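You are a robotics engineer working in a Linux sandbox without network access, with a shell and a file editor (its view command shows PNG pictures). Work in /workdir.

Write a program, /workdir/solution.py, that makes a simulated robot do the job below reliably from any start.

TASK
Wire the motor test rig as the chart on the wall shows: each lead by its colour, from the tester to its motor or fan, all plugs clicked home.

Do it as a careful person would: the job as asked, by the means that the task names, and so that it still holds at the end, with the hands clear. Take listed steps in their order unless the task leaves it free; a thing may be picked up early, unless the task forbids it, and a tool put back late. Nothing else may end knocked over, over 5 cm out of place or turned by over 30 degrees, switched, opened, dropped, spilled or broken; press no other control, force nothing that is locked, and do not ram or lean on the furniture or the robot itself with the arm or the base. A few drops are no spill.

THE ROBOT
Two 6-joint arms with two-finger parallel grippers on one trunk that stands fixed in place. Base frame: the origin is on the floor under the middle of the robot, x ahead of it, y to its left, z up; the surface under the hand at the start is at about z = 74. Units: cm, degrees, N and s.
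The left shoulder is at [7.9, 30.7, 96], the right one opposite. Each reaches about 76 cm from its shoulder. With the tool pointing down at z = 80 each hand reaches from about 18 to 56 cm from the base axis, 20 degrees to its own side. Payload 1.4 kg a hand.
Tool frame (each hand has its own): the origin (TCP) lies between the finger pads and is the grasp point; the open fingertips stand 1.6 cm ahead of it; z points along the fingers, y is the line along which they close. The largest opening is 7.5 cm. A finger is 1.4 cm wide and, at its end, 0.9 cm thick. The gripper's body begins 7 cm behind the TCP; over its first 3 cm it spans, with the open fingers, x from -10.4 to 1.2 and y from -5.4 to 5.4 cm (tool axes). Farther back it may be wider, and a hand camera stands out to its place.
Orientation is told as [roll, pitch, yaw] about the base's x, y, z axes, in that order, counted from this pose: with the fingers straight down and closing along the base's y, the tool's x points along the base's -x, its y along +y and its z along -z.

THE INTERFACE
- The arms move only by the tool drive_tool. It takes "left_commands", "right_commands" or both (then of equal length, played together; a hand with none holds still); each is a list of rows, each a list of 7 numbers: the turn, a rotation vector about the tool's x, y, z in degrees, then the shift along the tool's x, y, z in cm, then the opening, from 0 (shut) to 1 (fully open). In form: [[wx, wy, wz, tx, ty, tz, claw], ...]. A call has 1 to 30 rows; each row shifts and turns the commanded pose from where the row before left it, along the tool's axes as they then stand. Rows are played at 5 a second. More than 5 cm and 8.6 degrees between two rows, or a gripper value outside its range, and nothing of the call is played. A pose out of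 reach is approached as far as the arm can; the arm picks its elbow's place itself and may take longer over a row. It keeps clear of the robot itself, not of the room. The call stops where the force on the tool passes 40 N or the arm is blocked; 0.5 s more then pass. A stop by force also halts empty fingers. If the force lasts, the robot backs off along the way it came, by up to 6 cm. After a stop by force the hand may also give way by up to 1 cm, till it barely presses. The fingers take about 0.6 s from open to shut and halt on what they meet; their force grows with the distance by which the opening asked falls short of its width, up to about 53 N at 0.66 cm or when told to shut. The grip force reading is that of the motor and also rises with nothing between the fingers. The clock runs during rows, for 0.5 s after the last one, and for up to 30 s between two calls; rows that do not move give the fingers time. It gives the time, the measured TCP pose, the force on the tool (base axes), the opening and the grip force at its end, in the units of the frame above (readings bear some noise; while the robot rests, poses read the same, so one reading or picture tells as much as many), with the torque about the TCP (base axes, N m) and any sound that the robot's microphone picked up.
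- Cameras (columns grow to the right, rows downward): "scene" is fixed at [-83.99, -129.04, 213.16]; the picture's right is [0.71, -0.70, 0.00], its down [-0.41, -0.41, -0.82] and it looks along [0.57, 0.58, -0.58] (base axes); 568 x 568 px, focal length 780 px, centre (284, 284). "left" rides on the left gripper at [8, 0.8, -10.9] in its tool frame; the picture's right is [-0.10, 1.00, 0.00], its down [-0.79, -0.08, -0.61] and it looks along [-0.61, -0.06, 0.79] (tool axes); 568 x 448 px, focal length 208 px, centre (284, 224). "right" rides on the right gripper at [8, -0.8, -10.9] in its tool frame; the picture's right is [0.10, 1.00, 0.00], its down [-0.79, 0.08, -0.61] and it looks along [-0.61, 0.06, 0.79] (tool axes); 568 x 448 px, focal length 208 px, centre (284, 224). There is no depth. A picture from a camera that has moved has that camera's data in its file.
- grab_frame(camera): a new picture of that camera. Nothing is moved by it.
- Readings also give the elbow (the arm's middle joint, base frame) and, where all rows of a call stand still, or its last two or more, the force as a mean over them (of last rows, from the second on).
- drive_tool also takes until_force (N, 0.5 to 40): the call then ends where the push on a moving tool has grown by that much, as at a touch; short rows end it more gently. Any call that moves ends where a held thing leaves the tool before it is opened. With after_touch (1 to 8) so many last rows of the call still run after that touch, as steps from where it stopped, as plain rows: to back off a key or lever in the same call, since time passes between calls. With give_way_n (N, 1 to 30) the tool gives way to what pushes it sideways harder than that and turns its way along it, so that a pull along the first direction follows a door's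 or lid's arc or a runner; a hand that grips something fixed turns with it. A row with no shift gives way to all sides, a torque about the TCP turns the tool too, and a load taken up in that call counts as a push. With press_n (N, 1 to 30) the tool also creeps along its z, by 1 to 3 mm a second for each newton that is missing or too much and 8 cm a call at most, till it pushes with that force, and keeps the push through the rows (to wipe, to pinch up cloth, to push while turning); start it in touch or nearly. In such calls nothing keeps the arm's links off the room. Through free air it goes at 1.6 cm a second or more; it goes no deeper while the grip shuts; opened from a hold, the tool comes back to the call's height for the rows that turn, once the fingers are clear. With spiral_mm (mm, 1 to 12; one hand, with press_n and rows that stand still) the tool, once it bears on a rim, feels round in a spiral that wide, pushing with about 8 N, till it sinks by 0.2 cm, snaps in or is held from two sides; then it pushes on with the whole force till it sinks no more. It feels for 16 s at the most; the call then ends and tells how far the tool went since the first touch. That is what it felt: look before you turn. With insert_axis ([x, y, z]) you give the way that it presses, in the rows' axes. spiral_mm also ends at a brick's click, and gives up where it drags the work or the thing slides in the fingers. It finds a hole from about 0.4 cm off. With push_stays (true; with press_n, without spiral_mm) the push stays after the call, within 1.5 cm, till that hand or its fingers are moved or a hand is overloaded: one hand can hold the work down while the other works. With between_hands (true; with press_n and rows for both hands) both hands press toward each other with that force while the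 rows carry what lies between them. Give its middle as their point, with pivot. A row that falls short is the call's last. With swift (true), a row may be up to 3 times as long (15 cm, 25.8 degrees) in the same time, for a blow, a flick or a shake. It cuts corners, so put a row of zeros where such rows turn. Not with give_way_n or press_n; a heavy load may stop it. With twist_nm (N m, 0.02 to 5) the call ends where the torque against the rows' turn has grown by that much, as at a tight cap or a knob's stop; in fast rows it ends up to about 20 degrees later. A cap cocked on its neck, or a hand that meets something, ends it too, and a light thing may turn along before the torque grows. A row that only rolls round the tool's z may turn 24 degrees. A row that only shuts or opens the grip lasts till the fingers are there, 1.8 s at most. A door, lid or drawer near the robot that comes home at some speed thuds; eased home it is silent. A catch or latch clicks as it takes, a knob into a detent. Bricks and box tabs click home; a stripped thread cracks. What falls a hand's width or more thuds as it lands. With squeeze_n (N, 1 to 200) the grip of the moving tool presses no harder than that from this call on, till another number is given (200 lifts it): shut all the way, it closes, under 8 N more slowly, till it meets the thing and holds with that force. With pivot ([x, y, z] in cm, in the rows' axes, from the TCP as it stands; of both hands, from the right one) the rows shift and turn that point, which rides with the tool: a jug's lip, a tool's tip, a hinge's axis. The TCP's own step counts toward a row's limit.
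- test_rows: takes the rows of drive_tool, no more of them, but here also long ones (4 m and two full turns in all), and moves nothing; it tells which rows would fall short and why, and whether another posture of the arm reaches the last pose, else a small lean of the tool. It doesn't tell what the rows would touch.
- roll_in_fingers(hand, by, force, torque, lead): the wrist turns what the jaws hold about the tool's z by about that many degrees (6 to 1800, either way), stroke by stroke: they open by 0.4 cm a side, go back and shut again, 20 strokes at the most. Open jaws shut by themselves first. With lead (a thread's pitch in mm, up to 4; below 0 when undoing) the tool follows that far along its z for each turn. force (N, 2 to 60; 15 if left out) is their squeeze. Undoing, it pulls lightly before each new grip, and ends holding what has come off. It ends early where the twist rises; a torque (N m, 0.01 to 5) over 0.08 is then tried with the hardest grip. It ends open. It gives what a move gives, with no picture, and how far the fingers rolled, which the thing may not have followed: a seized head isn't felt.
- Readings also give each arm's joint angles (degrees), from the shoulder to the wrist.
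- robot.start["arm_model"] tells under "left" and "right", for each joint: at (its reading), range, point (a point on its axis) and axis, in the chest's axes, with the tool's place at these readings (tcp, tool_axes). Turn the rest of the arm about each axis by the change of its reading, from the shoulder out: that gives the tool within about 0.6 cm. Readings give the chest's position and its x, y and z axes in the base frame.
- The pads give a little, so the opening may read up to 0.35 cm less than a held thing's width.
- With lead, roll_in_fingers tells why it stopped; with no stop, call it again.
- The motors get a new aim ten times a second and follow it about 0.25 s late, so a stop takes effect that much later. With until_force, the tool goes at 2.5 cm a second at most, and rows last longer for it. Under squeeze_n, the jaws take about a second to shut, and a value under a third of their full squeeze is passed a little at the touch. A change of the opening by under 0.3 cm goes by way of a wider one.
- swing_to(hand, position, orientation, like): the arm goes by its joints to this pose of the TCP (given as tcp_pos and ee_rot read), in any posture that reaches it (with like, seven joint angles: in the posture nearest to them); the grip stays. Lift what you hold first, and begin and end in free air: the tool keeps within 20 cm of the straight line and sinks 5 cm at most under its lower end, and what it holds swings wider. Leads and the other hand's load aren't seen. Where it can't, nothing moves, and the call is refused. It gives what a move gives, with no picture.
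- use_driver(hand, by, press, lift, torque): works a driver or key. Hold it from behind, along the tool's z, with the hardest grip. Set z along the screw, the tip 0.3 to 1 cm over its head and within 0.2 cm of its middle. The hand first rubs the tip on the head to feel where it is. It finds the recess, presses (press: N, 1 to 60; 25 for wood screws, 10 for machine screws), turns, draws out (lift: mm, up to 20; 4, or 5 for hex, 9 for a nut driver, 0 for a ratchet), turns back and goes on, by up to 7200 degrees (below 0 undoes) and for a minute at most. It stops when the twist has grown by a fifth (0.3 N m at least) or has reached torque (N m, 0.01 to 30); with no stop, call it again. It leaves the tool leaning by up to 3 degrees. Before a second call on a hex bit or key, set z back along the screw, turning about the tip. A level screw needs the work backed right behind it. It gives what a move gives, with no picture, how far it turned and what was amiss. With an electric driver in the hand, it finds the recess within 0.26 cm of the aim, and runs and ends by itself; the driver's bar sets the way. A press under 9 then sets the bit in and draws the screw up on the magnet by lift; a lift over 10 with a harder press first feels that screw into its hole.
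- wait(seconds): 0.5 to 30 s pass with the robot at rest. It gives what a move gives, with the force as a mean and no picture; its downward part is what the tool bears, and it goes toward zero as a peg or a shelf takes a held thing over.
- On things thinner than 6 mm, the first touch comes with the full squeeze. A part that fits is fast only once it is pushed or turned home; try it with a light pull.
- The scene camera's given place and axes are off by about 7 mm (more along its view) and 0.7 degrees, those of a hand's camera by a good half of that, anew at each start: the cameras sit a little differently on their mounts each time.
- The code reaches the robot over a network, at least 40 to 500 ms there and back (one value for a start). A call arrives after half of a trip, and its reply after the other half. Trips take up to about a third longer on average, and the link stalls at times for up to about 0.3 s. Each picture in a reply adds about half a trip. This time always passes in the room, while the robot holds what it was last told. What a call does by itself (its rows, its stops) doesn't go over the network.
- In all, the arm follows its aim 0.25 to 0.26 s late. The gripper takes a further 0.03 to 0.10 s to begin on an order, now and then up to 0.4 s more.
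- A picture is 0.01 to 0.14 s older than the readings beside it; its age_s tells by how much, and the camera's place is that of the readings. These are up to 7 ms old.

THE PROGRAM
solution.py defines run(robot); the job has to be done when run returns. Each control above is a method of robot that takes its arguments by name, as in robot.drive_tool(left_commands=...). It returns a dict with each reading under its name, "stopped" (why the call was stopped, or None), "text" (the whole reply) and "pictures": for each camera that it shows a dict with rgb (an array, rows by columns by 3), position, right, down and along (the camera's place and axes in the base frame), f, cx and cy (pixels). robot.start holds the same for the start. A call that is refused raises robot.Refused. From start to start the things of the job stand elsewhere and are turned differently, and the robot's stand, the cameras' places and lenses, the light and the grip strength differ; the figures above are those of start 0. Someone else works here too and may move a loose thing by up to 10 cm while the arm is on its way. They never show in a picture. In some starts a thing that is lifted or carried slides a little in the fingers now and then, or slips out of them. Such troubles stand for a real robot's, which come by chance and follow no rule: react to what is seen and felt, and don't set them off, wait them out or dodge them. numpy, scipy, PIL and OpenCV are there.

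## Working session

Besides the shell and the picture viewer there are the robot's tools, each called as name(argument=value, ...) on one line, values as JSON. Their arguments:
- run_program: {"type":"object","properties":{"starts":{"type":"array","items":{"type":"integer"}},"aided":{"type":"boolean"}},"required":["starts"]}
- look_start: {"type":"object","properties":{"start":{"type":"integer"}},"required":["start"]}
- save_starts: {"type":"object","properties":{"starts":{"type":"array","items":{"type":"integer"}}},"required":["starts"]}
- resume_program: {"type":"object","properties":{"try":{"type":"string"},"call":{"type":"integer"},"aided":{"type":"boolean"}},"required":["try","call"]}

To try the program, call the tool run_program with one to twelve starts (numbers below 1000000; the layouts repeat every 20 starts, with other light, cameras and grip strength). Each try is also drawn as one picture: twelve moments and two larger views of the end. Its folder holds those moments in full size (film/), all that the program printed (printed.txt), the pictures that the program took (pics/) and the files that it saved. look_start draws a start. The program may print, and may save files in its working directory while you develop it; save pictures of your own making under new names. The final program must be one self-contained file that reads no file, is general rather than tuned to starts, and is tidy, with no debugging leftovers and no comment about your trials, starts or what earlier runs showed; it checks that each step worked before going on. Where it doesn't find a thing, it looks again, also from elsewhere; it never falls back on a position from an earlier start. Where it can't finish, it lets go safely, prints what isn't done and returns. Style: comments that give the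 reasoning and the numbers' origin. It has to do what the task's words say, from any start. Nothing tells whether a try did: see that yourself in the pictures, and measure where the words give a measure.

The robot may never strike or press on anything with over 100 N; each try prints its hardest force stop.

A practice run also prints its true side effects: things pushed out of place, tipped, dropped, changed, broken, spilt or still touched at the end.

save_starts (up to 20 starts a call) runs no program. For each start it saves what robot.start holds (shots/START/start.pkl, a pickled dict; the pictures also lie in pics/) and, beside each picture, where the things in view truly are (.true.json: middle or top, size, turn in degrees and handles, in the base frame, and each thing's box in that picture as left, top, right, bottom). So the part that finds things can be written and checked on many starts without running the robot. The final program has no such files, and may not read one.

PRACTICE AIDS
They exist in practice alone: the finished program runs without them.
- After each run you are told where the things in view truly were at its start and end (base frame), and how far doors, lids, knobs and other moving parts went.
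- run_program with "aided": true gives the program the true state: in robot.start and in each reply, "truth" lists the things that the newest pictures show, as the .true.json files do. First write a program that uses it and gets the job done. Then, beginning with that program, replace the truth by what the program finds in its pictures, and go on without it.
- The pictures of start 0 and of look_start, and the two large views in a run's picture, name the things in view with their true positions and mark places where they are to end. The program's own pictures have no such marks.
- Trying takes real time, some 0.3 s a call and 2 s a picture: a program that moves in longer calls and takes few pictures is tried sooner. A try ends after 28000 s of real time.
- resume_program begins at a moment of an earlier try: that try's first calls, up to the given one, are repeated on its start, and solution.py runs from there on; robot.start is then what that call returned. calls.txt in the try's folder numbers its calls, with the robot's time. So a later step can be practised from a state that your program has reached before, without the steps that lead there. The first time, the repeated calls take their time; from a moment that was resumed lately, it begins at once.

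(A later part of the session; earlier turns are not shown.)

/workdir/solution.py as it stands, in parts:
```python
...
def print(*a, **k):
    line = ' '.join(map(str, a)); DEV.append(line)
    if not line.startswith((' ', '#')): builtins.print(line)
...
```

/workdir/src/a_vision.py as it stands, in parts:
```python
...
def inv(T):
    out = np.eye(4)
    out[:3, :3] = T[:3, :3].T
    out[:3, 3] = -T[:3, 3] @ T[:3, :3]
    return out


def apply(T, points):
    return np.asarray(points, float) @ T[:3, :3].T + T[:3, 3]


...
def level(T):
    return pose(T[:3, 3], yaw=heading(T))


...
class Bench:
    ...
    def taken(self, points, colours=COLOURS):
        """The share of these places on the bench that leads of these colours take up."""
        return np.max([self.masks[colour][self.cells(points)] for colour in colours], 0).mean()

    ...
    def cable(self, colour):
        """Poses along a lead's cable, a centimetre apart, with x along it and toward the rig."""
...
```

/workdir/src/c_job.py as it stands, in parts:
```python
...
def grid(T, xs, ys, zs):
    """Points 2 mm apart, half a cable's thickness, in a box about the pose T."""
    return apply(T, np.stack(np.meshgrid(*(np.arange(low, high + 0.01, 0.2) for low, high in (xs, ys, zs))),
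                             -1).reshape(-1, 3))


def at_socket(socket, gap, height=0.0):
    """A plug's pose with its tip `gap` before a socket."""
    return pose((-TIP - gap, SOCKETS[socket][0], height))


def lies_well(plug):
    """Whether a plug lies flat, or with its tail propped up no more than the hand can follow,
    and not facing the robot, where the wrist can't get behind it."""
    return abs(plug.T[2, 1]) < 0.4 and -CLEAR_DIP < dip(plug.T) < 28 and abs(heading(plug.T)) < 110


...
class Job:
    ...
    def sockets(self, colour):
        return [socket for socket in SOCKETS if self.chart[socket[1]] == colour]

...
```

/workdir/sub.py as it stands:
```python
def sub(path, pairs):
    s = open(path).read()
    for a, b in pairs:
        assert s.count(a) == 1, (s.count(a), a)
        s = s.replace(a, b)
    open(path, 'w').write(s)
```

```bash
cd /workdir && sed -n 420,971p src/c_job.py
```

```text
            delay = min(6, (0 if begun else 2 if awkward else 4) + 0.6 * max(0, self.setbacks[colour] - 4))
            leads[colour] = Lead((min(ys), max(ys)), lane, begun, awkward, self.hoisted[colour], delay)
            if plugs and not begun:
                outlines[colour] = outline(plugs)
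        # Leads that cross from the outset may be woven; one that was hoisted lies on top.
        layer, stacked = Counter({colour: k + 1 for k, colour in enumerate(self.layers)}), self.bench.stacked()
        crossing = {(a, b) for a, b in itertools.permutations(outlines, 2)
                    if cv2.intersectConvexConvex(outlines[a], outlines[b])[0] > 1}
        under = {(a, b) for a, b in crossing if layer[a] < layer[b] or (b, a) in stacked}
        caught = under | {(a, b) for a, b in crossing if layer[a] == layer[b]}
        move = first_move(leads, done, caught, under, self.middle)
        if move and all(a != move[0] for a, _ in caught):  # beneath none, it stays on top wherever it goes
            self.layers.append(move[0])
        return move

    def grasp_cost(self, grasp):
        """Grows with the arm's effort, with what is in the way, and with failures at that spot."""
        tool = grasp.tool(grasp.plug.T)
        if self.blocked(tool):
            return np.inf
        raised = {self.chart[socket[1]] for socket in self.filled if abs(SOCKETS[socket][0] - tool[1, 3]) < 9}
        return (self.effort(grasp.arm, tool, shifted(tool, (0, 0, HOVER))) + grasp.hindrance(self.bench, raised)
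                + self.tried(grasp) + 0.2 * (grasp.arm is not self.active))

    def tried(self, grasp):
        """The cost for grasps that failed at the same spot; twice as much if they leant alike."""
        return sum(1.2 + 1.2 * (abs(old.lean - grasp.lean) < 5) for old in self.failed
                   if np.linalg.norm((old.tool(old.plug.T) - grasp.tool(grasp.plug.T))[:3, 3]) < 2)

    def effort(self, arm, *tools):
        """The arm's strain, and more where it works across the robot's middle: stretched out, it is softer."""
        return arm.strain(*tools) + 0.7 * ramp(arm.outward * (self.middle - tools[0][1, 3]), ACROSS / 3, ACROSS)

    def ways_to_plug(self, colour):
        """(cost, grasp, action, goal) for each plug that one arm could take straight to a socket."""
        plugs, sockets = self.loose[colour], self.open_sockets(colour)
        for arm, plug, socket in itertools.product(self.arms, filter(self.pluggable, plugs), sockets):
            grasp, goal = Grasp.for_plugging(arm, plug), at_socket(socket, -NOSE[0] - 1)
            cost = self.grasp_cost(grasp) + self.effort(arm, grasp.tool(goal))
            if len(plugs) == 2:
                # The other plug lies still unless it is dragged or this one passes over it, which
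                # twists the lead. The loop lies flat if the left plug goes to the left socket.
                y, partner = plug.place[1], self.other_end(plug)
                its_goal = sum(SOCKETS[other][0] for other in sockets) - goal[1, 3]
                cost += (0.1 * max(0, np.linalg.norm(partner - goal[:3, 3]) - SLACK)
                         + 5 * passes(y, goal[1, 3], partner[1])
                         + 0.4 * ((partner[1] - y) * (its_goal - goal[1, 3]) < 0)
                         + 0.6 * changes_hands(partner[1], its_goal, self.middle))
            yield cost, grasp, self.plug_in, socket

    def ways_to_unplug(self, colour):
        """The same for starting over with a lead that is begun. That is dear, but the only cure for
        one that is twisted or wound round another, so it gets cheaper with each setback in a row."""
        for arm, socket in itertools.product(self.arms, self.filled.intersection(self.sockets(colour))):
            grasp = Grasp.for_plugging(arm, Plug(colour, at_socket(socket, -NOSE[0]), 0))
            yield (1.5 + 6.5 * ramp(self.fumbles[colour], STUCK, 0) + self.tried(grasp)
                   + self.effort(arm, grasp.tool(grasp.plug.T)), grasp, self.unplug, socket)

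    def grasps_to_move(self, plug, turns):
        """(cost, grasp) for moving a plug about. Best is the body's middle, but there may be
        room for the fingers only at its front or its rear."""
        for arm in self.arms:
            grasps = [(0.5 * abs(ahead) + turn / 180, Grasp.from_above(arm, plug, lean, turn, ahead))
                      for turn, lean, ahead in itertools.product(turns, LEANS, (0, 0.6, -0.6))]
            for extra, grasp in grasps + [(0.6, Grasp.for_plugging(arm, plug))] * int(lies_well(plug)):
                cost = extra + self.grasp_cost(grasp) + abs(wrap(heading(plug.T) + grasp.turn)) / 300
                if cost < np.inf:
                    yield cost, grasp

    def ways_to_hoist(self, colour, aim):
        """(cost, grasp, action, goal) for lifting a whole lead by one plug and laying it down round y = `aim`."""
        for plug in self.loose[colour]:
            # The plug in the hand is laid more exactly, so it should be the one toward the lanes.
            extra = 0.8 * plug.on_side + 0.3 * (self.curl(plug) * aim < 0)
            for cost, grasp in self.grasps_to_move(plug, (0,)):
                if self.hoisting(grasp, aim):
                    yield cost + extra + abs(grasp.lean - 40) / 100, grasp, self.hoist, aim

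    def curl(self, plug):
        """1 if the lead bends to this plug's left, -1 if to its right."""
        rest = ([other.place for other in self.loose[plug.colour] if other is not plug]
                or [T[:3, 3] for T in self.bench.cable(plug.colour)] or [plug.place])
        return 1 if (apply(inv(level(plug.T)), np.mean(rest, 0))[1] > 0) != self.crossed(plug.colour) else -1

    def hoisting(self, grasp, aim):
        """The tool's way for a hoist, or None: up over the lead, so that it is drawn out of
        any other like a thread; across; then down and away from the side that it curls to, so that
        the hanging plug is set on its nose and topples with its tail toward the robot."""
        arm, plug, side = grasp.arm, grasp.plug, self.curl(grasp.plug)
        x = plug.place[0] + max(-6, ROBOT_FRONT + 7.5 - self.estimate.ahead(plug.place))
        y = plug.place[1] + 3 * side
        y = arm.outward * max(arm.outward * y, arm.outward * self.middle - ACROSS / 2)
        lands = aim + side * (APART / 2 + 1.5)  # toppling, the plug comes back by that much
        held = inv(hold(grasp.lean, grasp.back, HIGH))
        way = [arm.aloft(held, place) for place in ((x, y, HANG - 14), (x, y, HANG), (-13, lands, HANG),
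                                                    (LANDS_X, lands, HANG), (LANDS_X - 9, lands - 8 * side, HANG - 15))]
        return None if any(T is None for T in way) else way

    def ways_to_shift(self, plug):
        """The same for laying one plug where it can be taken better, a little nearer its socket
        but not past the lead's other end."""
        y, partner = plug.place[1], self.other_end(plug)[1]
        lane = [SOCKETS[socket][0] for socket in self.open_sockets(plug.colour)]
        aim = y + np.clip(min(lane, key=lambda end: abs(end - y)) - y, -8, 8)
        if len(lane) == 2 and passes(y, aim + 5 * np.sign(aim - y), partner):
            aim = y
        extra = (2.5 - 0.4 * (not self.pluggable(plug))
                 + sum(np.linalg.norm(place - plug.place) < 3 for place in self.shifted_from[plug.colour]))
        for cost, grasp in self.grasps_to_move(plug, (0, 180)):
            there = grasp._replace(turn=0).tool(pose((-10, aim, LYING_Z)))
            yield cost + extra + min(grasp.arm.strain(there), 2.5) + abs(grasp.lean - 25) / 100, grasp, self.shift, aim

    def ways_to_tug(self, colour, plugs):
        """The same for moving a plug by its cable, best from 6 cm behind it: lengthwise and low,
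        which draws it from under things. Two plugs with no room for a finger between them would
        come along together, so there the cable is swung aside, over the other plug if need be."""
        others = [other for other in COLOURS if other != colour]
        twins = len(plugs) == 2 and np.linalg.norm(plugs[0].place - plugs[1].place) < READY
        anchors = [at_socket(socket, 0)[:3, 3] for socket in self.filled]
        for T in self.bench.cable(colour):
            place = T[:3, 3]
            # Within 7 cm of a socket a cable is in the air.
            if any(np.linalg.norm(place - anchor) < 7 for anchor in anchors):
                continue
            plug = min(plugs, key=lambda plug: np.linalg.norm(plug.place - place), default=None)
            axis, lift = (T[:3, 1], 3) if twins else (T[:3, 0], 1)
            origin = self.other_end(plug) if twins else plug and plug.place
            away = axis * np.sign(axis @ (place - origin) if plug else -14 - place[0])
            cost = 5.5 + (abs(np.linalg.norm(plug.place - place) - 6) / 5 if plug else 1)
            cost += 15 * self.bench.taken(grid(T, (-1, 2), (-1.6, 1.6), (0, 0)), others)
            for arm, lean in itertools.product(self.arms, (30, 10, -10)):
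                grasp = Grasp.from_above(arm, Plug(colour, shifted(T, (0, 0, LYING_Z - place[2])), 0), lean)
                far = next((far for far in (7, 5, 3)
                            if not self.blocked(shifted(grasp.tool(grasp.plug.T), far * away))), None)
                if far:
                    yield cost + self.grasp_cost(grasp) + (7 - far) / 5, grasp, self.tug, far * away + (0, 0, lift)

    def landing(self, arm, aim):
        """Poses for the held plug over a clear spot near y = `aim`, the best first: facing the
        rig, where it can be taken for plugging."""
        (colour, held), anchor = self.held, self.anchor
        here = arm.tool @ held
        others = [other for other in COLOURS if other != colour]
        plugs = [plug.place for plugs in self.loose.values() for plug in plugs]
        # Turned the wrong way round, the cable keeps a kink. Of a lead with one end plugged in,
        # it has to bend toward the other socket; that decides for a plug that faces the robot.
        goals = [SOCKETS[socket][0] for socket in self.open_sockets(colour)]
        bias = 45 * np.sign(goals[0] - anchor[1]) * (len(goals) == 1)
        yaws = [yaw for yaw in (0, 30, -30, 60, -60, 100, -100, 140, -140)
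                if abs(wrap(heading(here) - bias) + bias - yaw) < 170]
        spots = []
        for x, y in itertools.product(np.arange(-4, -21, -1.6), np.arange(MAT_Y[0] - 2, MAT_Y[1] + 7, 1.3)):
            room = grid(pose((x, y, LYING_Z)), (-3, 1.6), (-2.4, 2.4), (0, 0))
            # Best is a spot that was seen to be free, 8 cm before the rig, apart from other plugs,
            # within the lead's span, on this side of its other end, not under a plugged lead,
            # and not where it lay badly before: the cable keeps its bends, and would put it so again.
            cost = (abs(y - aim) / 4 + abs(x + 8) / 8 + 10 * self.bench.taken(room, others)
                    + 1.5 * (not self.bench.seen[self.bench.cells(room)].all())
                    + sum(4 * ramp(np.hypot((x - px) / 1.5, y - py), 4.5, 2.5) for px, py, _ in plugs)
                    + max(0, np.hypot(x - anchor[0], y - anchor[1]) - SPAN + 3) + 1.5 * passes(aim, y, anchor[1])
                    + sum(x > -11 and abs(y - SOCKETS[socket][0]) < 4 for socket in self.filled)
                    + sum(ramp(np.hypot(x - px, y - py), 6, 3) for px, py, _ in self.shifted_from[colour]))
            # Pointing toward the lead's other end, the plug would twist the cable into a loop.
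            spots += [(cost + abs(yaw) / 60 * (1 + (yaw * (y - anchor[1]) < 0)), pose((x, y, LYING_Z), yaw=yaw))
                      for yaw in yaws if cost < 12]
        spots = sorted(spots, key=lambda spot: spot[0])[:400]
        # The cable may draw the plug back by a centimetre when it is let go.
        spots.sort(key=lambda spot: spot[0] + sum(not self.pluggable(Plug(colour, shifted(spot[1], (back, 0, 0)), 0))
                                                  for back in (0, 0, -1)))
        # A plug on its side tips over beyond 37 degrees. It is tried to both sides in turn, as the
        # cable's twist may work against one; it fits its socket either way up.
        on_side = Plug(colour, here, 0).on_side
        self.tipped[colour] += on_side
        roll = 60 * (-1) ** self.tipped[colour] * on_side
        for _, T in spots:
            T = T @ pose(roll=roll) @ inv(level(here)) @ here
            tool = T @ inv(held)
            lowest = min(apply(tool, HAND_POINTS)[:, 2].min(), apply(T, PLUG_CORNERS)[:, 2].min())
            if not self.blocked(tool) and arm.strain(tool) < 1:
                yield shifted(T, (0, 0, MAT_Z + 0.25 - lowest))

    # ---- handling

    def pick(self, grasp):
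        """Takes the plug, steering by the hand's camera, and lifts it clear."""
        arm, plug = grasp.arm, grasp.plug
        gap = HIGH if grasp.cable_beside(self.bench) or grasp.lean != PLUGGING_LEAN else LOW
        arm.claw = (READY + 0.6) / OPENING
        above = shifted(grasp.tool(plug.T), (0, 0, HOVER + 2))
        self.failed.append(grasp)
        if not arm.go(shifted(above, (0, 0, 1)), above):
            raise Setback("the hand didn't get over the plug")
        view = arm.look(self.filled)
        there = self.find(view, plug.colour, plug.place)
        seen = min(there, key=lambda other: np.linalg.norm(other.place - plug.place), default=None)
        guesses = [other for other in [seen, plug] if other and abs(wrap(heading(other.T) - heading(plug.T))) < 25]
        seen = max(filter(None, (follow_plug(view, guess, [0.4, 0.4, 0.4, 6, 6, 6]) for guess in guesses)),
                   key=score, default=None)
        # From so near, about half of a plug's edges show if it lies as thought.
        if not seen or seen.score < 0.42 or (seen.on_side and grasp.lean == PLUGGING_LEAN):
            raise Setback("the plug isn't as it was")
        sightings = [np.array([view.eye, seen.place])]
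        seen = triangulate(seen, sightings)
        for height in (1.8, 0, 0, 0):  # the fingertips just over the plug, then round it till they are there
            arm.claw = READY / OPENING
            if not arm.nudge(shifted(grasp.tool(seen.T, gap), (0, 0, height)), until_force=TOUCH):
                raise Setback("the hand didn't get down to the plug")
            view = arm.look(self.filled)
            # Over so short a way the joints are more exact than the far labels: what was seen moves along.
            sightings = [apply(arm.correction, line) for line in sightings]
            seen = Plug(plug.colour, arm.correction @ seen.T, seen.score)
            # Down at the mat, a cable may hide the plug from the camera; the last sight then holds.
            again = follow_plug(view, seen, [0.3, 0.2, 0.2, 2, 1, 3])
            if again:
                sightings[2:] = [(view.eye, again.place)]
                seen = triangulate(again, sightings)
            # Ahead and in height the grasp may use up half of the finger's 0.4 cm; sideways the pads centre it.
< truncated lines 218-259 >
... x = np.clip(x, -12, -8) if radius else x
                height = np.sqrt(max(0, radius ** 2 - (x - anchor[0]) ** 2 - (y - anchor[1]) ** 2))
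                T[:3, 3] = x, y, max(z, anchor[2] + min(height, HOVER + travel))
                way.append(T)
            way.append(shifted(end, (way[-1][0, 3] - end[0, 3], 0, 2)))
            way = [self.off_frame(T @ inv(held)) @ held for T in way] + [end, *ending]
            if arm.can_go(*(T @ inv(held) for T in way)):
                return way
        return None

    def lay_down(self, arm, aim):
        """Lays the held plug on the mat near y = `aim`. Tells whether there was a way."""
        colour = self.held[0]
        for T in itertools.islice(self.landing(arm, aim), 0, 40, 2):
            way = self.arc(arm, T)
            if way:
                self.carry(arm, way[:-1] + [shifted(T, (0, 0, 1.5))])
                arm.look(self.filled, self.held[1])
                arm.nudge(T @ inv(self.held[1]), until_force=TOUCH)
                self.loose[colour].append(Plug(colour, T, 0))
                self.release(arm)
                return True
        return False

    def release(self, arm):
        """Opens a shut hand and leaves upward. At the sockets it stays clear of the neighbours; on
        the mat it opens wider than the body's diagonal (2.7 cm), so that no plug stays wedged."""
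        self.held = None
        if arm.claw == 0:
            arm.grip(READY + 0.5 if arm.tool[2, 3] < 0 else READY - 0.3)
        self.rise(arm)

    def let_go(self, arm):
        """Frees the hand after a setback: a plug is laid on a clear spot, or else set down here."""
        try:
            if self.held and self.lay_down(arm, arm.tool[1, 3]):
                return
        except Setback:
            pass
        if self.held:
            tool = self.off_frame(shifted(arm.tool, (min(0, -7 - arm.tool[0, 3]), 0, 0)))
            arm.go(tool, shifted(tool, (0, 0, MAT_Z + 1.2 - apply(tool, HAND_POINTS)[:, 2].min())), until_force=15)
        self.release(arm)

    def shift(self, grasp, aim):
        """Lays one plug anew."""
        self.pick(grasp)
        if not self.lay_down(grasp.arm, aim):
            raise Setback("there is no better place for the plug")
        self.shifted_from[grasp.plug.colour].append(grasp.plug.place)

    def hoist(self, grasp, aim):
        """Lays a whole lead anew: first the hanging plug, then the held one beside where that came to lie."""
        arm, colour, side = grasp.arm, grasp.plug.colour, self.curl(grasp.plug)
        tools = self.hoisting(grasp, aim)
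        self.pick(grasp)
        way = [tool @ self.held[1] for tool in tools]
        self.carry(arm, way[:3], step=2)
        self.layers.append(colour)
        self.hoisted[colour] += 1
        self.fumbles[colour] = 0
        self.carry(arm, way[3:4], step=1)
        arm.rest(3)  # for the swing to die down
        self.carry(arm, way[4:], step=1)
        partner = Plug(colour, pose((LANDS_X - 3, aim + side * APART / 2, LYING_Z)), 0)
        self.anchor, y = partner.place, aim - side * APART / 2
        over = grasp.tool(pose((LANDS_X - 5, y, MAT_Z + 10)))
        if not self.blocked(over) and arm.can_go(over):
            self.carry(arm, [over @ self.held[1]], step=1.5)
            partner = (self.find(arm.look(self.filled, self.held[1]), colour) or [partner])[0]
        self.loose[colour], self.anchor = [partner], partner.place
        if not self.lay_down(arm, side * min(side * y, side * partner.place[1] - APART + 1.5)):
            raise Setback("there is no place for the plug")

    def tug(self, grasp, pull):
        """Pinches the cable on the mat and moves it by `pull`; its plug follows."""
        arm, (colour, T) = grasp.arm, (grasp.plug.colour, grasp.plug.T)
        self.failed.append(grasp)
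        arm.claw = 2.2 / OPENING
        arm.go(shifted(grasp.tool(T), (0, 0, HOVER + 3)), shifted(grasp.tool(T), (0, 0, 3)))
        near = [shifted(other, (0, 0, T[2, 3] - other[2, 3]))
                for other in Bench([arm.look(self.filled)], self.bench.plugs).cable(colour)]
        closest = min(near, key=lambda other: np.linalg.norm((other - T)[:3, 3]), default=None)
        if closest is None or np.linalg.norm((closest - T)[:3, 3]) > 2:
            raise Setback("the cable isn't where it was")
        tool = grasp.tool(shifted(T, (0, 1, 0) * ((closest - T)[:3, 3] @ T[:3, :3]) @ T[:3, :3].T), 0)
        for height in (1, -0.25):  # at last just onto the mat
            arm.nudge(shifted(tool, (0, 0, height)), until_force=TOUCH)
        arm.grip(0)
        if not 0.08 < arm.width < CABLE + 0.1:
            raise Setback("the fingers didn't close on the cable alone")
        arm.go(*(shifted(tool, offset) for offset in ((0, 0, pull[2]), pull, (*pull[:2], 1))), step=1.5)
        self.release(arm)

    def check_hold(self, arm, taken):
        """Looks at the rig and at the plug in the hand, which may have slid since it was taken:
        mostly up or down, as the pads fix it sideways."""
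        view = arm.look(self.filled, taken)
        tool = view.cam @ inv(arm.mount)
        fits = [(*fit_plug(view, tool @ taken, [0.06, 0.015, 0.2 + abs(z), 1, 0.5, 0.3], (0, 0, z, 0, 0, 0)), z)
                for z in (0, -0.3, -0.6, 0.3)]
        T, _, _ = max(fits, key=lambda fit: fit[1] - 0.15 * abs(fit[2]))
        self.held = self.held[0], inv(tool) @ T

    def plug_in(self, grasp, socket):
        """Takes a plug to its socket and clicks it home."""
        arm = grasp.arm
        self.pick(grasp)
        taken = self.held[1]
        in_hand = Plug(grasp.plug.colour, hold(grasp.lean, grasp.back, LOW) @ taken, 0)
        if in_hand.on_side or dip(in_hand.T) < -CLEAR_DIP - 2:
            raise Setback("the plug sits askew in the fingers")
        # The plug comes down close to the rig, where no neighbour's cable can cross before it.
        way = self.arc(arm, at_socket(socket, 2.2, 2.0))
        if not way:
            raise Setback("the arm can't get to the socket")
        self.carry(arm, way)
        for aside, top, bottom in OFFERS:
            def tool(gap, height):
                return shifted(at_socket(socket, gap, height), (0, aside, 0)) @ inv(self.held[1])

            for gap in (1.2, 0.7, 0.4):  # each look and step takes out most of what the last one missed
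                self.check_hold(arm, taken)
                arm.nudge(tool(gap, top))
            if arm.press([tool(-0.5, top), tool(-0.6, bottom)], tool(-NOSE[0], 0), at_socket(socket, -TIP)[:3, 3]):
                self.filled.add(socket)
                self.fumbles[grasp.plug.colour] = 0
                return self.release(arm)
            self.carry(arm, [at_socket(socket, 1.8, 0.3)], step=0.6)
        raise Setback("the plug didn't click home")

    def grip_seated(self, arm, socket):
        """Closes the fingers on a plug in its socket. Gives the tool's pose with that plug home."""
        plug = at_socket(socket, -NOSE[0])
        home = plug @ hold(PLUGGING_LEAN, PLUGGING_BACK, LOW)
        arm.claw = READY / OPENING
        over = shifted(home, (-0.5, 0, HOVER))
        if not (arm.can_go(over, home) and arm.go(over)):
            raise Setback("the hand didn't get over the socket")
        for height in (3, 1.8, 0, 0):
            view = arm.look(self.filled)
            if height:  # from lower down, the cable hides the plug's rear
                _, y, z = rear_offset(view, plug)
            # 0.2 cm short of home, as the plug may stand out by that much.
            if not arm.nudge(shifted(home, (-0.2, y, z + height)), until_force=TOUCH):
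                raise Setback("the hand didn't get down to the socket")
        arm.grip(0)
        if not closed_on(arm.width, BODY[1]):
            raise Setback("the fingers didn't close on the plug alone")
        return home

    def unplug(self, grasp, socket):
        """Draws a plug straight out of its socket and lays it down, for the lead to be hoisted."""
        arm, colour = grasp.arm, grasp.plug.colour
        self.failed.append(grasp)
        home = self.grip_seated(arm, socket)
        self.held, self.anchor = (colour, inv(home) @ grasp.plug.T), (self.loose[colour] or [grasp.plug])[0].place
        self.carry(arm, [at_socket(socket, 4)], step=0.4)
        if not self.one_is_out():
            raise Setback("the plug didn't come out")
        self.filled.remove(socket)
        self.fumbles[colour] = STUCK
        if not self.lay_down(arm, SOCKETS[socket][0]):
            raise Setback("there is no place for the plug")

    def do_best(self, colour, *kinds):
        """Goes the cheapest way that the arm can. `kinds`: the ways of each kind, with what
        those of the next kind cost at least, which are only worked out if need be."""
        ways = []
        for kind, limit in kinds:
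            ways = sorted(ways + list(kind), key=lambda way: way[0])
            for cost, grasp, action, goal in [way for way in ways if way[0] < limit][:30]:
                self.use(grasp.arm)
                # Tried 6 mm nearer to the robot, as the closer look may move the goal.
                tool = shifted(grasp.tool(grasp.plug.T), (-0.6, 0, 0))
                way = [shifted(tool, (0, 0, HOVER + 3)), tool]
                if action == self.plug_in:
                    way += [grasp.tool(at_socket(goal, 3.5, 2.5)), grasp.tool(at_socket(goal, -NOSE[0]))]
                if grasp.arm.can_go(*way):
                    action(grasp, goal)
                    if action != self.tug:
                        self.failed.pop()
                    self.note(colour, 0.4 * (action != self.plug_in))  # so that moving about ends
                    return
            ways = [way for way in ways if way[0] >= limit]
        raise Setback("no plug is within reach" if self.loose[colour] else "no loose plug is to be seen")

    # ---- checking

    def one_is_out(self):
        """Whether, by ear, fewer latches hold than sockets are counted as filled."""
        return sum(arm.latched for arm in self.arms) + self.unheard < len(self.filled)

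    def inspect(self):
        """Looks at all plugged sockets from above and strikes out those whose plug is out.
        Gives the ones whose plug stands askew or proud."""
        offsets = {}
        for y in (17, 0, -20):  # the middles of the three groups of sockets
            sockets = [socket for socket in self.filled if abs(SOCKETS[socket][0] - y) < 8.5]
            if sockets:
                arm = self.arms[int(y < self.middle)]
                self.use(arm)
                arm.claw = 1.0
                arm.go(pose((-3, y, 9), pitch=-20) @ DOWN)
                view = arm.look(self.filled)
                offsets.update({socket: self.offset(view, socket) for socket in sockets})
        # An unlatched plug can stay halfway in; if a latch was heard to open, it is the one that is off most.
        # But the eye has the last word, as one sound missed would put the count wrong for good.
        for socket in sorted(offsets, key=offsets.get, reverse=True):
            if offsets[socket] == np.inf or offsets[socket] > UNLATCHED and self.one_is_out():
                self.filled.remove(socket)
                self.note(self.chart[socket[1]], 1)
        self.unheard = len(self.filled) - sum(arm.latched for arm in self.arms)
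        return [socket for socket in sorted(self.filled, key=SOCKETS.get) if offsets[socket] > ASKEW]

    def offset(self, view, socket):
        """How far the plug in this socket is off its place; infinite if the mouth shows instead of it."""
        home = at_socket(socket, -NOSE[0])
        mouth = view.pixels([[(0, home[1, 3] + aside, -0.15) for aside in (-0.3, 0, 0.3)]])
        if view.sample(view.likeness[self.chart[socket[1]]], mouth, cv2.INTER_LINEAR).mean() < 0.2:
            return np.inf
        return np.linalg.norm(rear_offset(view, home))

    def press_again(self, socket):
        """Takes a latched plug that its cable has drawn askew, and pushes it home and square."""
        self.pressed[socket] += 1
        plug = at_socket(socket, -NOSE[0])
        arm = min(self.arms, key=lambda arm: self.effort(arm, Grasp.for_plugging(arm, plug).tool(plug))
                  + 0.2 * (arm is not self.active))
        self.use(arm)
        home = self.grip_seated(arm, socket)
        arm.press([home], home, at_socket(socket, -TIP)[:3, 3], forces=(3, 6))
        for _ in range(2):  # the plug follows the hand, which friction has left off its aim
            arm.look(self.filled, inv(home) @ plug)
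            arm.nudge(home)
        self.release(arm)

    # ---- the whole

    def work_on(self, colour, slot):
        """One handling of a lead: straight to its socket (or to `slot`) where that is easy, else
        a step that makes it so."""
        if not self.loose[colour]:
            self.survey([colour], 10)
        plugs = self.loose[colour]
        direct = self.ways_to_plug(colour) if slot is None else self.ways_to_hoist(colour, slot)
        shifts = (way for plug in plugs for way in self.ways_to_shift(plug))
        self.do_best(colour, ([*direct, *self.ways_to_unplug(colour)], 2.1), (shifts, 5.5),
                     (self.ways_to_tug(colour, plugs), 20))

    def attempt(self, colour, step, *arguments):
        """Does a step on this lead; if it fails, frees the hand and notes the setback."""
        try:
            step(*arguments)
        except (Setback, self.active.robot.Refused) as setback:
            print(f"{colour} lead: {setback}")
            self.note(colour, 1)
            self.let_go(self.active)

    def run(self):
        self.begin()
        for _ in range(MOST_MOVES):
            self.survey(COLOURS, 5)
            move = self.plan()
            if move:
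                self.attempt(move[0], self.work_on, *move)
                if self.one_is_out():
                    self.inspect()
                continue
            before = len(self.filled)
            # If it is askew again after two pushes, its cable holds it so; it is latched all the same.
            askew = [socket for socket in self.inspect() if self.pressed[socket] < 2]
            if len(self.filled) == before and not askew:
                return
            for socket in askew:
                self.attempt(self.chart[socket[1]], self.press_again, socket)
        self.inspect()  # so that what is reported is what was seen

    def finish(self):
        """Leaves both hands empty and clear of the work."""
        for arm in sorted(self.arms, key=lambda arm: arm is not self.active):
            self.let_go(arm)
            arm.station(PARKED)


def run(robot):
    job = Job(robot)
    try:
        job.run()
    except (Setback, robot.Refused) as reason:
        print(f"Stopped: {reason}")
    job.finish()
    left = [f"{end} {channel}" for end, channel in SOCKETS if (end, channel) not in job.filled]
    print("Not plugged in: " + ", ".join(left) if left else "All ten plugs are clicked home.")
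```

```bash
cd /workdir && python3 - <<'EOF'
from sub import sub
sub('src/c_job.py', [
('''def lies_well(plug):''',
'''def off_tail(T, place):
    """How far a place is from the line on which the cable leaves a plug at the pose T."""
    x, y, _ = apply(inv(level(T)), place)
    return np.hypot(max(x, 0), y)


def lies_well(plug):'''),
('''        anchors = [at_socket(socket, 0)[:3, 3] for socket in self.filled]
        for T in self.bench.cable(colour):''',
'''        anchors = [at_socket(socket, 0)[:3, 3] for socket in self.filled]
        seated = [at_socket(socket, 0) for socket in self.sockets(colour) if socket in self.filled]
        for T in self.bench.cable(colour):'''),
('''            cost += 15 * self.bench.taken(grid(T, (-1, 2), (-1.6, 1.6), (0, 0)), others)
''',
'''            cost += 15 * self.bench.taken(grid(T, (-1, 2), (-1.6, 1.6), (0, 0)), others)
            # The strand that comes from a socket has no slack, so a pull on it would unlatch that plug.
            # Where it may be that one (1.5 cm is the map's scatter), starting over is the better way.
            cost += 4 * any(plug and off_tail(end, place) < off_tail(plug.T, place) + 1.5 for end in seated)
'''),
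])
EOF
awk 'length>120' src/[abc]_*.py; grep -n "^def apply" -A6 src/a_vision.py; grep -n "^Plug\|^class Plug" -A16 src/a_vision.py; ./mk.sh final; wc solution.py; grep -n -i "debug\|truth\|open(\|\.save\|imwrite\|start [0-9]\|trial\|run 0" solution.py
```

```text
63:def apply(T, points):
64-    return np.asarray(points, float) @ T[:3, :3].T + T[:3, 3]
65-
66-
67-def shifted(T, xyz):
68-    return pose(xyz) @ T
69-
556:class Plug:
557-    """A plug as seen: its colour, pose and how well it matched (good from about 0.2 up)."""
558-
559-    def __init__(self, colour, T, score):
560-        self.colour, self.T, self.score = colour, T, score
561-
562-    @property
563-    def place(self):
564-        return self.T[:3, 3]
565-
566-    @property
567-    def on_side(self):
568-        return abs(self.T[2, 1]) > abs(self.T[2, 2])
569-
570-
571-# Roll and pitch in which a plug is looked for: flat or on its side, else propped up by a cable.
572-LYING = ((0, 0), (90, 0))
  2124  15364 115068 solution.py
```

```bash
cd /workdir && sed -n 1,330p src/a_vision.py
```

```text
"""Wires the motor test rig as the chart on the wall shows.

The arms' readings are off by degrees while a socket forgives 2 mm, so the hand cameras steer:

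1. Each camera's mount is found from the outline of its own fingers, and its place from the
   labels and sockets on the rig. A filter turns every look into the rig's place and the
   joints' errors.
2. The chart on the wall gives each channel's colour.
3. The mat is looked over before every move. A search orders the leads so that no plugged lead
   comes to lie over a loose plug; a lead that is in the way is laid aside first.
4. A plug is taken at its rear, measured in the fingers, offered to its socket and pushed till
   its latch is heard. Whatever fails is laid down and tried again from a new look; a lead
   that keeps failing is unplugged, hoisted to hang straight, and begun anew.
5. All sockets are looked at in the end, and whenever a latch is heard to open.

Sizes of the rig, the leads and the fingers are measured off close pictures of those parts;
the other figures about the robot come from its description. Where things are is always seen.
"""

import heapq
import itertools
from collections import Counter, defaultdict, namedtuple
from functools import lru_cache

import cv2
import numpy as np
from scipy import ndimage
from scipy.spatial import ConvexHull
from scipy.spatial.transform import Rotation

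# --------------------------------------------------------------------------
# Poses: 4 x 4 matrices, cm and degrees. "Rig frame": the origin is the middle
# of the tester's Z socket, x goes into the sockets, y to the left, z up.
# --------------------------------------------------------------------------


def pose(xyz=(0, 0, 0), roll=0.0, pitch=0.0, yaw=0.0):
    T = np.eye(4)
    T[:3, :3] = Rotation.from_euler("xyz", [roll, pitch, yaw], degrees=True).as_matrix()
    T[:3, 3] = xyz
    return T


def from_step(step):
    """The pose for a shift (cm) and a rotation vector (degrees)."""
    T = np.eye(4)
    T[:3, :3] = cv2.Rodrigues(np.radians(np.asarray(step[3:], float)))[0]
    T[:3, 3] = step[:3]
    return T


def to_step(T):
    return np.r_[T[:3, 3], Rotation.from_matrix(T[:3, :3]).as_rotvec(degrees=True)]


def inv(T):
    out = np.eye(4)
    out[:3, :3] = T[:3, :3].T
    out[:3, 3] = -T[:3, 3] @ T[:3, :3]
    return out


def apply(T, points):
    return np.asarray(points, float) @ T[:3, :3].T + T[:3, 3]


def shifted(T, xyz):
    return pose(xyz) @ T


def heading(T):
    return np.degrees(np.arctan2(T[1, 0], T[0, 0]))


def level(T):
    return pose(T[:3, 3], yaw=heading(T))


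def dip(T):
    """By how many degrees the x axis points down."""
    return -np.degrees(np.arcsin(np.clip(T[2, 0], -1, 1)))


def wrap(degrees):
    return (degrees + 180) % 360 - 180


def jacobian(function, x, h=1e-3):
    at = function(x)
    return at, np.array([(function(x + d) - at) / h for d in np.eye(len(x)) * h]).T


def ramp(value, zero, one):
    return np.clip((value - zero) / (one - zero), 0, 1)


DOWN = pose(pitch=180)  # the tool's axes at ee_rot = [0, 0, 0]

# --------------------------------------------------------------------------
# The things of the job
# --------------------------------------------------------------------------

CHANNELS = ("X", "Y", "Z", "E", "FAN")  # the chart's rows, from the top
COLOURS = ("red", "green", "blue", "yellow", "white")

# The rig is one rigid unit. All ten sockets lie in its front plane (x = 0) at
# one height; these are their y, and the cap height of the label over each.
SOCKETS = {
    ("tester", "X"): (7.41, 1.60), ("tester", "Y"): (3.70, 1.60), ("tester", "Z"): (0.0, 1.60),
    ("tester", "E"): (-3.70, 1.60), ("tester", "FAN"): (-7.41, 1.06),
    ("load", "X"): (22.24, 1.79), ("load", "Y"): (14.78, 1.79), ("load", "Z"): (-14.76, 1.86),
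    ("load", "E"): (-21.31, 1.86), ("load", "FAN"): (-27.87, 1.41),
}
LABEL_Z = 2.26  # the labels' middle over the sockets' middle
MAT_Z = -4.05   # the mat that the leads lie on
RIG_TOP = 3.7   # the top of the tester and of the motors' plates
WALL_X = 18.0   # the wall with the chart; only the scale of the chart's picture depends on it

# A plug, in its own frame (x toward the nose, origin in the body's middle).
BODY = (2.2, 1.6, 1.2)
NOSE = (0.8, 1.1, 0.6)
BOOT = 0.9      # the black cone behind the body
CABLE = 0.4     # thickness

# The labels' bold sans letters as outlines, in hundredths of their height.
GLYPHS = {
    "X": [[(74, 0), (49, 40), (23, 0), (1, 0), (36, 53), (4, 100), (26, 100), (49, 65), (71, 100),
           (93, 100), (62, 53), (96, 0)]],
    "Y": [[(59, 41), (59, 0), (38, 0), (38, 41), (2, 100), (24, 100), (48, 58), (73, 100), (95, 100)]],
    "Z": [[(85, 0), (4, 0), (4, 15), (58, 84), (10, 84), (10, 100), (82, 100), (82, 85), (28, 16), (85, 16)]],
    "E": [[(10, 0), (10, 100), (88, 100), (88, 84), (31, 84), (31, 59), (84, 59), (84, 43), (31, 43),
           (31, 16), (91, 16), (91, 0)]],
    "FAN": [[(31, 84), (31, 53), (82, 53), (82, 37), (31, 37), (31, 0), (10, 0), (10, 100), (83, 100), (83, 84)],
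            [(161, 0), (152, 26), (114, 26), (105, 0), (84, 0), (121, 100), (146, 100), (182, 0)],
            [(133, 85), (119, 41), (148, 41)],
            [(256, 0), (214, 75), (214, 0), (195, 0), (195, 100), (219, 100), (262, 25), (262, 100),
             (281, 100), (281, 0)]],
}

# The right hand's open fingers, traced along the outline that its camera sees (tool frame);
# the left hand is its mirror image.
FINGER_OUTLINE = [
    [(0.65, 6.21, -5.99), (0.61, 3.68, 1.33)],
    [(0.45, 3.75, 1.46), (-0.72, 3.70, 1.28), (-4.30, 3.91, -2.72)],
    [(0.34, -6.20, -6.78), (0.47, -6.11, -4.98), (0.53, -4.47, -1.20), (0.47, -4.02, 1.58)],
    [(0.32, -3.75, 1.67), (-1.01, -3.70, 0.99), (-3.83, -3.84, -2.34)],
]
# A hull round one finger (y counted outward from its pad) and round the palm.
FINGER_HULL = [(0.55, 0, 1.7), (-0.9, 0, 1.5), (0.55, 0.35, 1.7), (-0.9, 0.35, 1.5), (0.6, 2.45, -4.9),
               (1.0, 0, -6.8), (-8.0, 0, -6.8), (1.0, 2.6, -6.8), (-8.0, 2.6, -6.8)]
PALM_HULL = list(itertools.product((-10.4, 1.3), (-5.6, 5.6), (-14.0, -6.4)))
OPENING = 7.5  # at a gripper value of 1


class Solid:
    """A convex body: its corners, faces and edges."""

    def __init__(self, corners, creased=True):
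        self.corners = np.array(corners, float)
        hull = ConvexHull(self.corners)
        self.faces = hull.equations
        self.creased = creased
        self.edges = [(*np.delete(triangle, k), i, j)
                      for i, (triangle, neighbours) in enumerate(zip(hull.simplices, hull.neighbors))
                      for k, j in enumerate(neighbours)
                      if j > i and self.faces[i, :3] @ self.faces[j, :3] < 0.9999]

    def hides(self, points, eye):
        """For each point, whether the line from it to the eye passes through this body."""
        a = points @ self.faces[:, :3].T + self.faces[:, 3]
        b = self.faces[:, :3] @ eye + self.faces[:, 3]
        t = a / np.where(abs(a - b) < 1e-9, 1e-9, a - b)
        return np.where(a > b, t, 0).max(1).clip(0) < np.where(a < b, t, 1).min(1).clip(None, 1) - 1e-4


def block(x0, x1, width, height):
    return Solid(list(itertools.product((x0, x1), (-width / 2, width / 2), (-height / 2, height / 2))))


def cone(x0, r0, x1, r1):
    return Solid([(x, r * np.cos(a), r * np.sin(a)) for x, r in ((x0, r0), (x1, r1))
                  for a in np.arange(12) * np.pi / 6], creased=False)


HALF = BODY[0] / 2
TIP = HALF + NOSE[0]
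LYING_Z = MAT_Z + BODY[2] / 2
# The body's rounded edges draw its outline in, most where it meets its own shadow.
PLUG_PARTS = (block(-HALF + 0.01, HALF - 0.01, BODY[1] - 0.03, BODY[2] - 0.1),
              block(HALF, TIP, NOSE[1], NOSE[2]),
              cone(-HALF, 0.37, -HALF - BOOT, 0.26))
PLUG_CORNERS = np.vstack([part.corners for part in PLUG_PARTS])
PLUG_ROOM = block(-HALF - 0.15, TIP + 0.15, BODY[1] + 0.3, BODY[2] + 0.3)
CABLE_START = cone(-HALF - BOOT, 0.3, -HALF - BOOT - 3, 0.5)  # widens, as the cable may bend

# --------------------------------------------------------------------------
# Pictures
# --------------------------------------------------------------------------


class View:
    """A hand camera's picture and that camera's pose `cam` in the rig frame."""

    def __init__(self, picture, cam):
        self.rgb = np.asarray(picture["rgb"])
        self.f = picture["f"]
        self.centre = np.array([picture["cx"], picture["cy"]]) - 0.5
        self.cam = cam
        self.grey = self.rgb.astype(np.float32).mean(2)
        # The root evens out the contrast of edges in light and in shade.
        self.even = np.sqrt(self.rgb.astype(np.float32) * 255)
        self.free = np.ones(self.grey.shape, np.uint8)  # 0 where the hand is in the way
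        self.located = False
        self._likeness = None

    @property
    def eye(self):
        return self.cam[:3, 3]

    def depth(self, points):
        return (np.asarray(points) - self.eye) @ self.cam[:3, 2]

    def pixels(self, points, cam=None):
        cam = self.cam if cam is None else cam
        c = (np.asarray(points) - cam[:3, 3]) @ cam[:3, :3]
        return c[..., :2] / np.maximum(c[..., 2:], 1e-2) * self.f + self.centre

    def inside(self, uv, margin=2):
        h, w = self.grey.shape
        return (uv > margin).all(-1) & (uv < (w - 1 - margin, h - 1 - margin)).all(-1)

    def on_plane(self, uv, axis, level, cam=None):
        """Where the rays through these pixels meet the plane point[axis] = level."""
        cam = self.cam if cam is None else cam
        uv = np.asarray(uv, float)
        rays = np.concatenate([(uv - self.centre) / self.f, np.ones(uv.shape[:-1] + (1,))], -1) @ cam[:3, :3].T
        along = rays[..., axis:axis + 1]
        return cam[:3, 3] + rays * (level - cam[axis, 3]) / np.where(abs(along) < 1e-6, 1e-6, along)

    def cover(self, points, margin=2):
        """Marks what a body with these corners hides."""
        hull = cv2.convexHull(self.pixels(points).round().astype(np.int32))
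        cv2.fillConvexPoly(self.free, hull, 0)
        cv2.polylines(self.free, [hull], True, 0, 2 * margin)

    def sample(self, image, uv, how=cv2.INTER_CUBIC):
        uv = np.clip(uv, -1e4, 1e4).astype(np.float32)
        return cv2.remap(image, uv[..., 0], uv[..., 1], how, borderMode=cv2.BORDER_REPLICATE)

    def front_patch(self, middle, shape, pitch):
        """A square-on picture of the rig's front plane, and which of it is seen."""
        y, z = np.meshgrid(middle[1] - (np.arange(shape[1]) - (shape[1] - 1) / 2) * pitch,
                           middle[2] - (np.arange(shape[0]) - (shape[0] - 1) / 2) * pitch)
        uv = self.pixels(np.stack([0 * y, y, z], -1))
        return self.sample(self.grey, uv), self.inside(uv) & (self.sample(self.free, uv, cv2.INTER_NEAREST) > 0)

    def front_pixel_size(self, middle):
        spans = self.pixels(middle + np.array([[0, 0.1, 0], [0, 0, 0.1]])) - self.pixels(middle)
        return 0.1 / np.sqrt(abs(np.linalg.det(spans)) + 1e-6)

    @property
    def likeness(self):
        """For each lead colour, and for "dark", how much each pixel looks like it (0 to 1).

        Colours go by ratios of channels, which shade leaves alone; the limits lie between
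        the leads' dyes and the nearest other thing (the wooden board, the blue-grey mat).
        White and dark go by the brightness against the surroundings."""
        if self._likeness is None:
            rgb = self.rgb.astype(np.float32) + 4
            r, g, b = cv2.split(rgb)
            low, high = rgb.min(2), rgb.max(2)

            def around(a):
                small = cv2.resize(a, None, fx=0.25, fy=0.25, interpolation=cv2.INTER_AREA)
                return cv2.resize(cv2.medianBlur(small.clip(1, 255).astype(np.uint8), 25), a.shape[::-1])

            self._likeness = {
                "red": ramp(1 - np.maximum(g, b) / r, 0.4, 0.6),
                "green": ramp(1 - np.maximum(r, b) / g, 0.1, 0.25),
                "blue": ramp(1 - np.maximum(r, g) / b, 0.24, 0.4),
                "yellow": ramp(1 - b / np.minimum(r, g), 0.42, 0.65) * ramp(g / r, 0.55, 0.65),
                "white": ramp(low / around(low), 1.15, 1.5) * ramp(low / high, 0.6, 0.7),
                "dark": ramp(high / around(high), 0.75, 0.5),
            }
        return self._likeness


def robust_fit(misses, start, spread, weights, scale, group=1):
    """Least squares with a prior (zero mean, covariance `spread`) in which misses beyond
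    `scale` count less and less. Gives the result, its covariance and each miss's weight."""
    x, prior = np.array(start, float), np.linalg.inv(spread)
    trust = np.ones(len(weights))
    for round_ in range(5):
        r, J = jacobian(misses, x)
        if round_:
            trust = np.repeat(1 / (1 + (r.reshape(-1, group) ** 2).sum(1) / scale ** 2), group)
        w = weights * trust
        information = J.T @ (J * w[:, None]) + prior
        x -= np.linalg.solve(information, J.T @ (w * r) + prior @ x)
    return x, np.linalg.inv(information), trust[::group]


def find_edges(view, ends, reach):
    """For short lines in the picture, the nearest strong edge within `reach` pixels across
    each: a point on it, the line's normal and how clear the edge is (0 to 1)."""
    along = ends[:, 1] - ends[:, 0]
    normal = along[:, ::-1] * [1, -1] / np.linalg.norm(along, axis=1, keepdims=True)
    across = np.arange(-reach - 1, reach + 1.01, 0.5)
    uv = (ends[:, None, None, 0] + np.linspace(0, 1, 5)[:, None, None] * along[:, None, None]
          + across[:, None] * normal[:, None, None])
    profile = view.sample(view.even, uv.reshape(-1, len(across), 2)).reshape(len(ends), 5, -1, 3).mean(1)
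    slope = np.linalg.norm(profile[:, 2:] - profile[:, :-2], axis=2)
    across, mid = across[2:-2], slope[:, 1:-1]
    score = ((mid >= slope[:, :-2]) & (mid >= slope[:, 2:])) * np.sqrt(mid) * np.exp(-0.5 * (across / reach) ** 2)
    k, i = score.argmax(1), np.arange(len(ends))
    a, b, c = slope[i, k], slope[i, k + 1], slope[i, k + 2]
    offset = np.clip(across[k] + 0.25 * (a - c) / np.minimum(a - 2 * b + c, -1e-6), -reach, reach)
    clear = b / (b + 8) * (score.max(1) > 0) * view.inside(ends.mean(1))  # 8: a few times the grain
    return ends.mean(1) + normal * offset[:, None], normal, clear


def split(a, b, count):
    """An edge in `count` pieces, without its ends, where other edges blur in."""
    t = np.linspace(0.08, 0.92, count + 1)[:, None]
    points = np.asarray(a) * (1 - t) + np.asarray(b) * t
    return np.stack([points[:-1], points[1:]], 1)


# --------------------------------------------------------------------------
# Where the camera is: on the hand (by the fingers), to the rig (by the labels)
```

```bash
cd /workdir && python3 -c "
import solution as s, numpy as np
T=s.at_socket(('tester','Z'),0)
print(s.off_tail(T,np.array([-8,1,-4.])), s.off_tail(T,np.array([2,1,-4.])))
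" && cp solution.py final_v2.py && rm -rf src_v10 && cp -r src src_v10
```

```text
1.0 4.026164427839479
```

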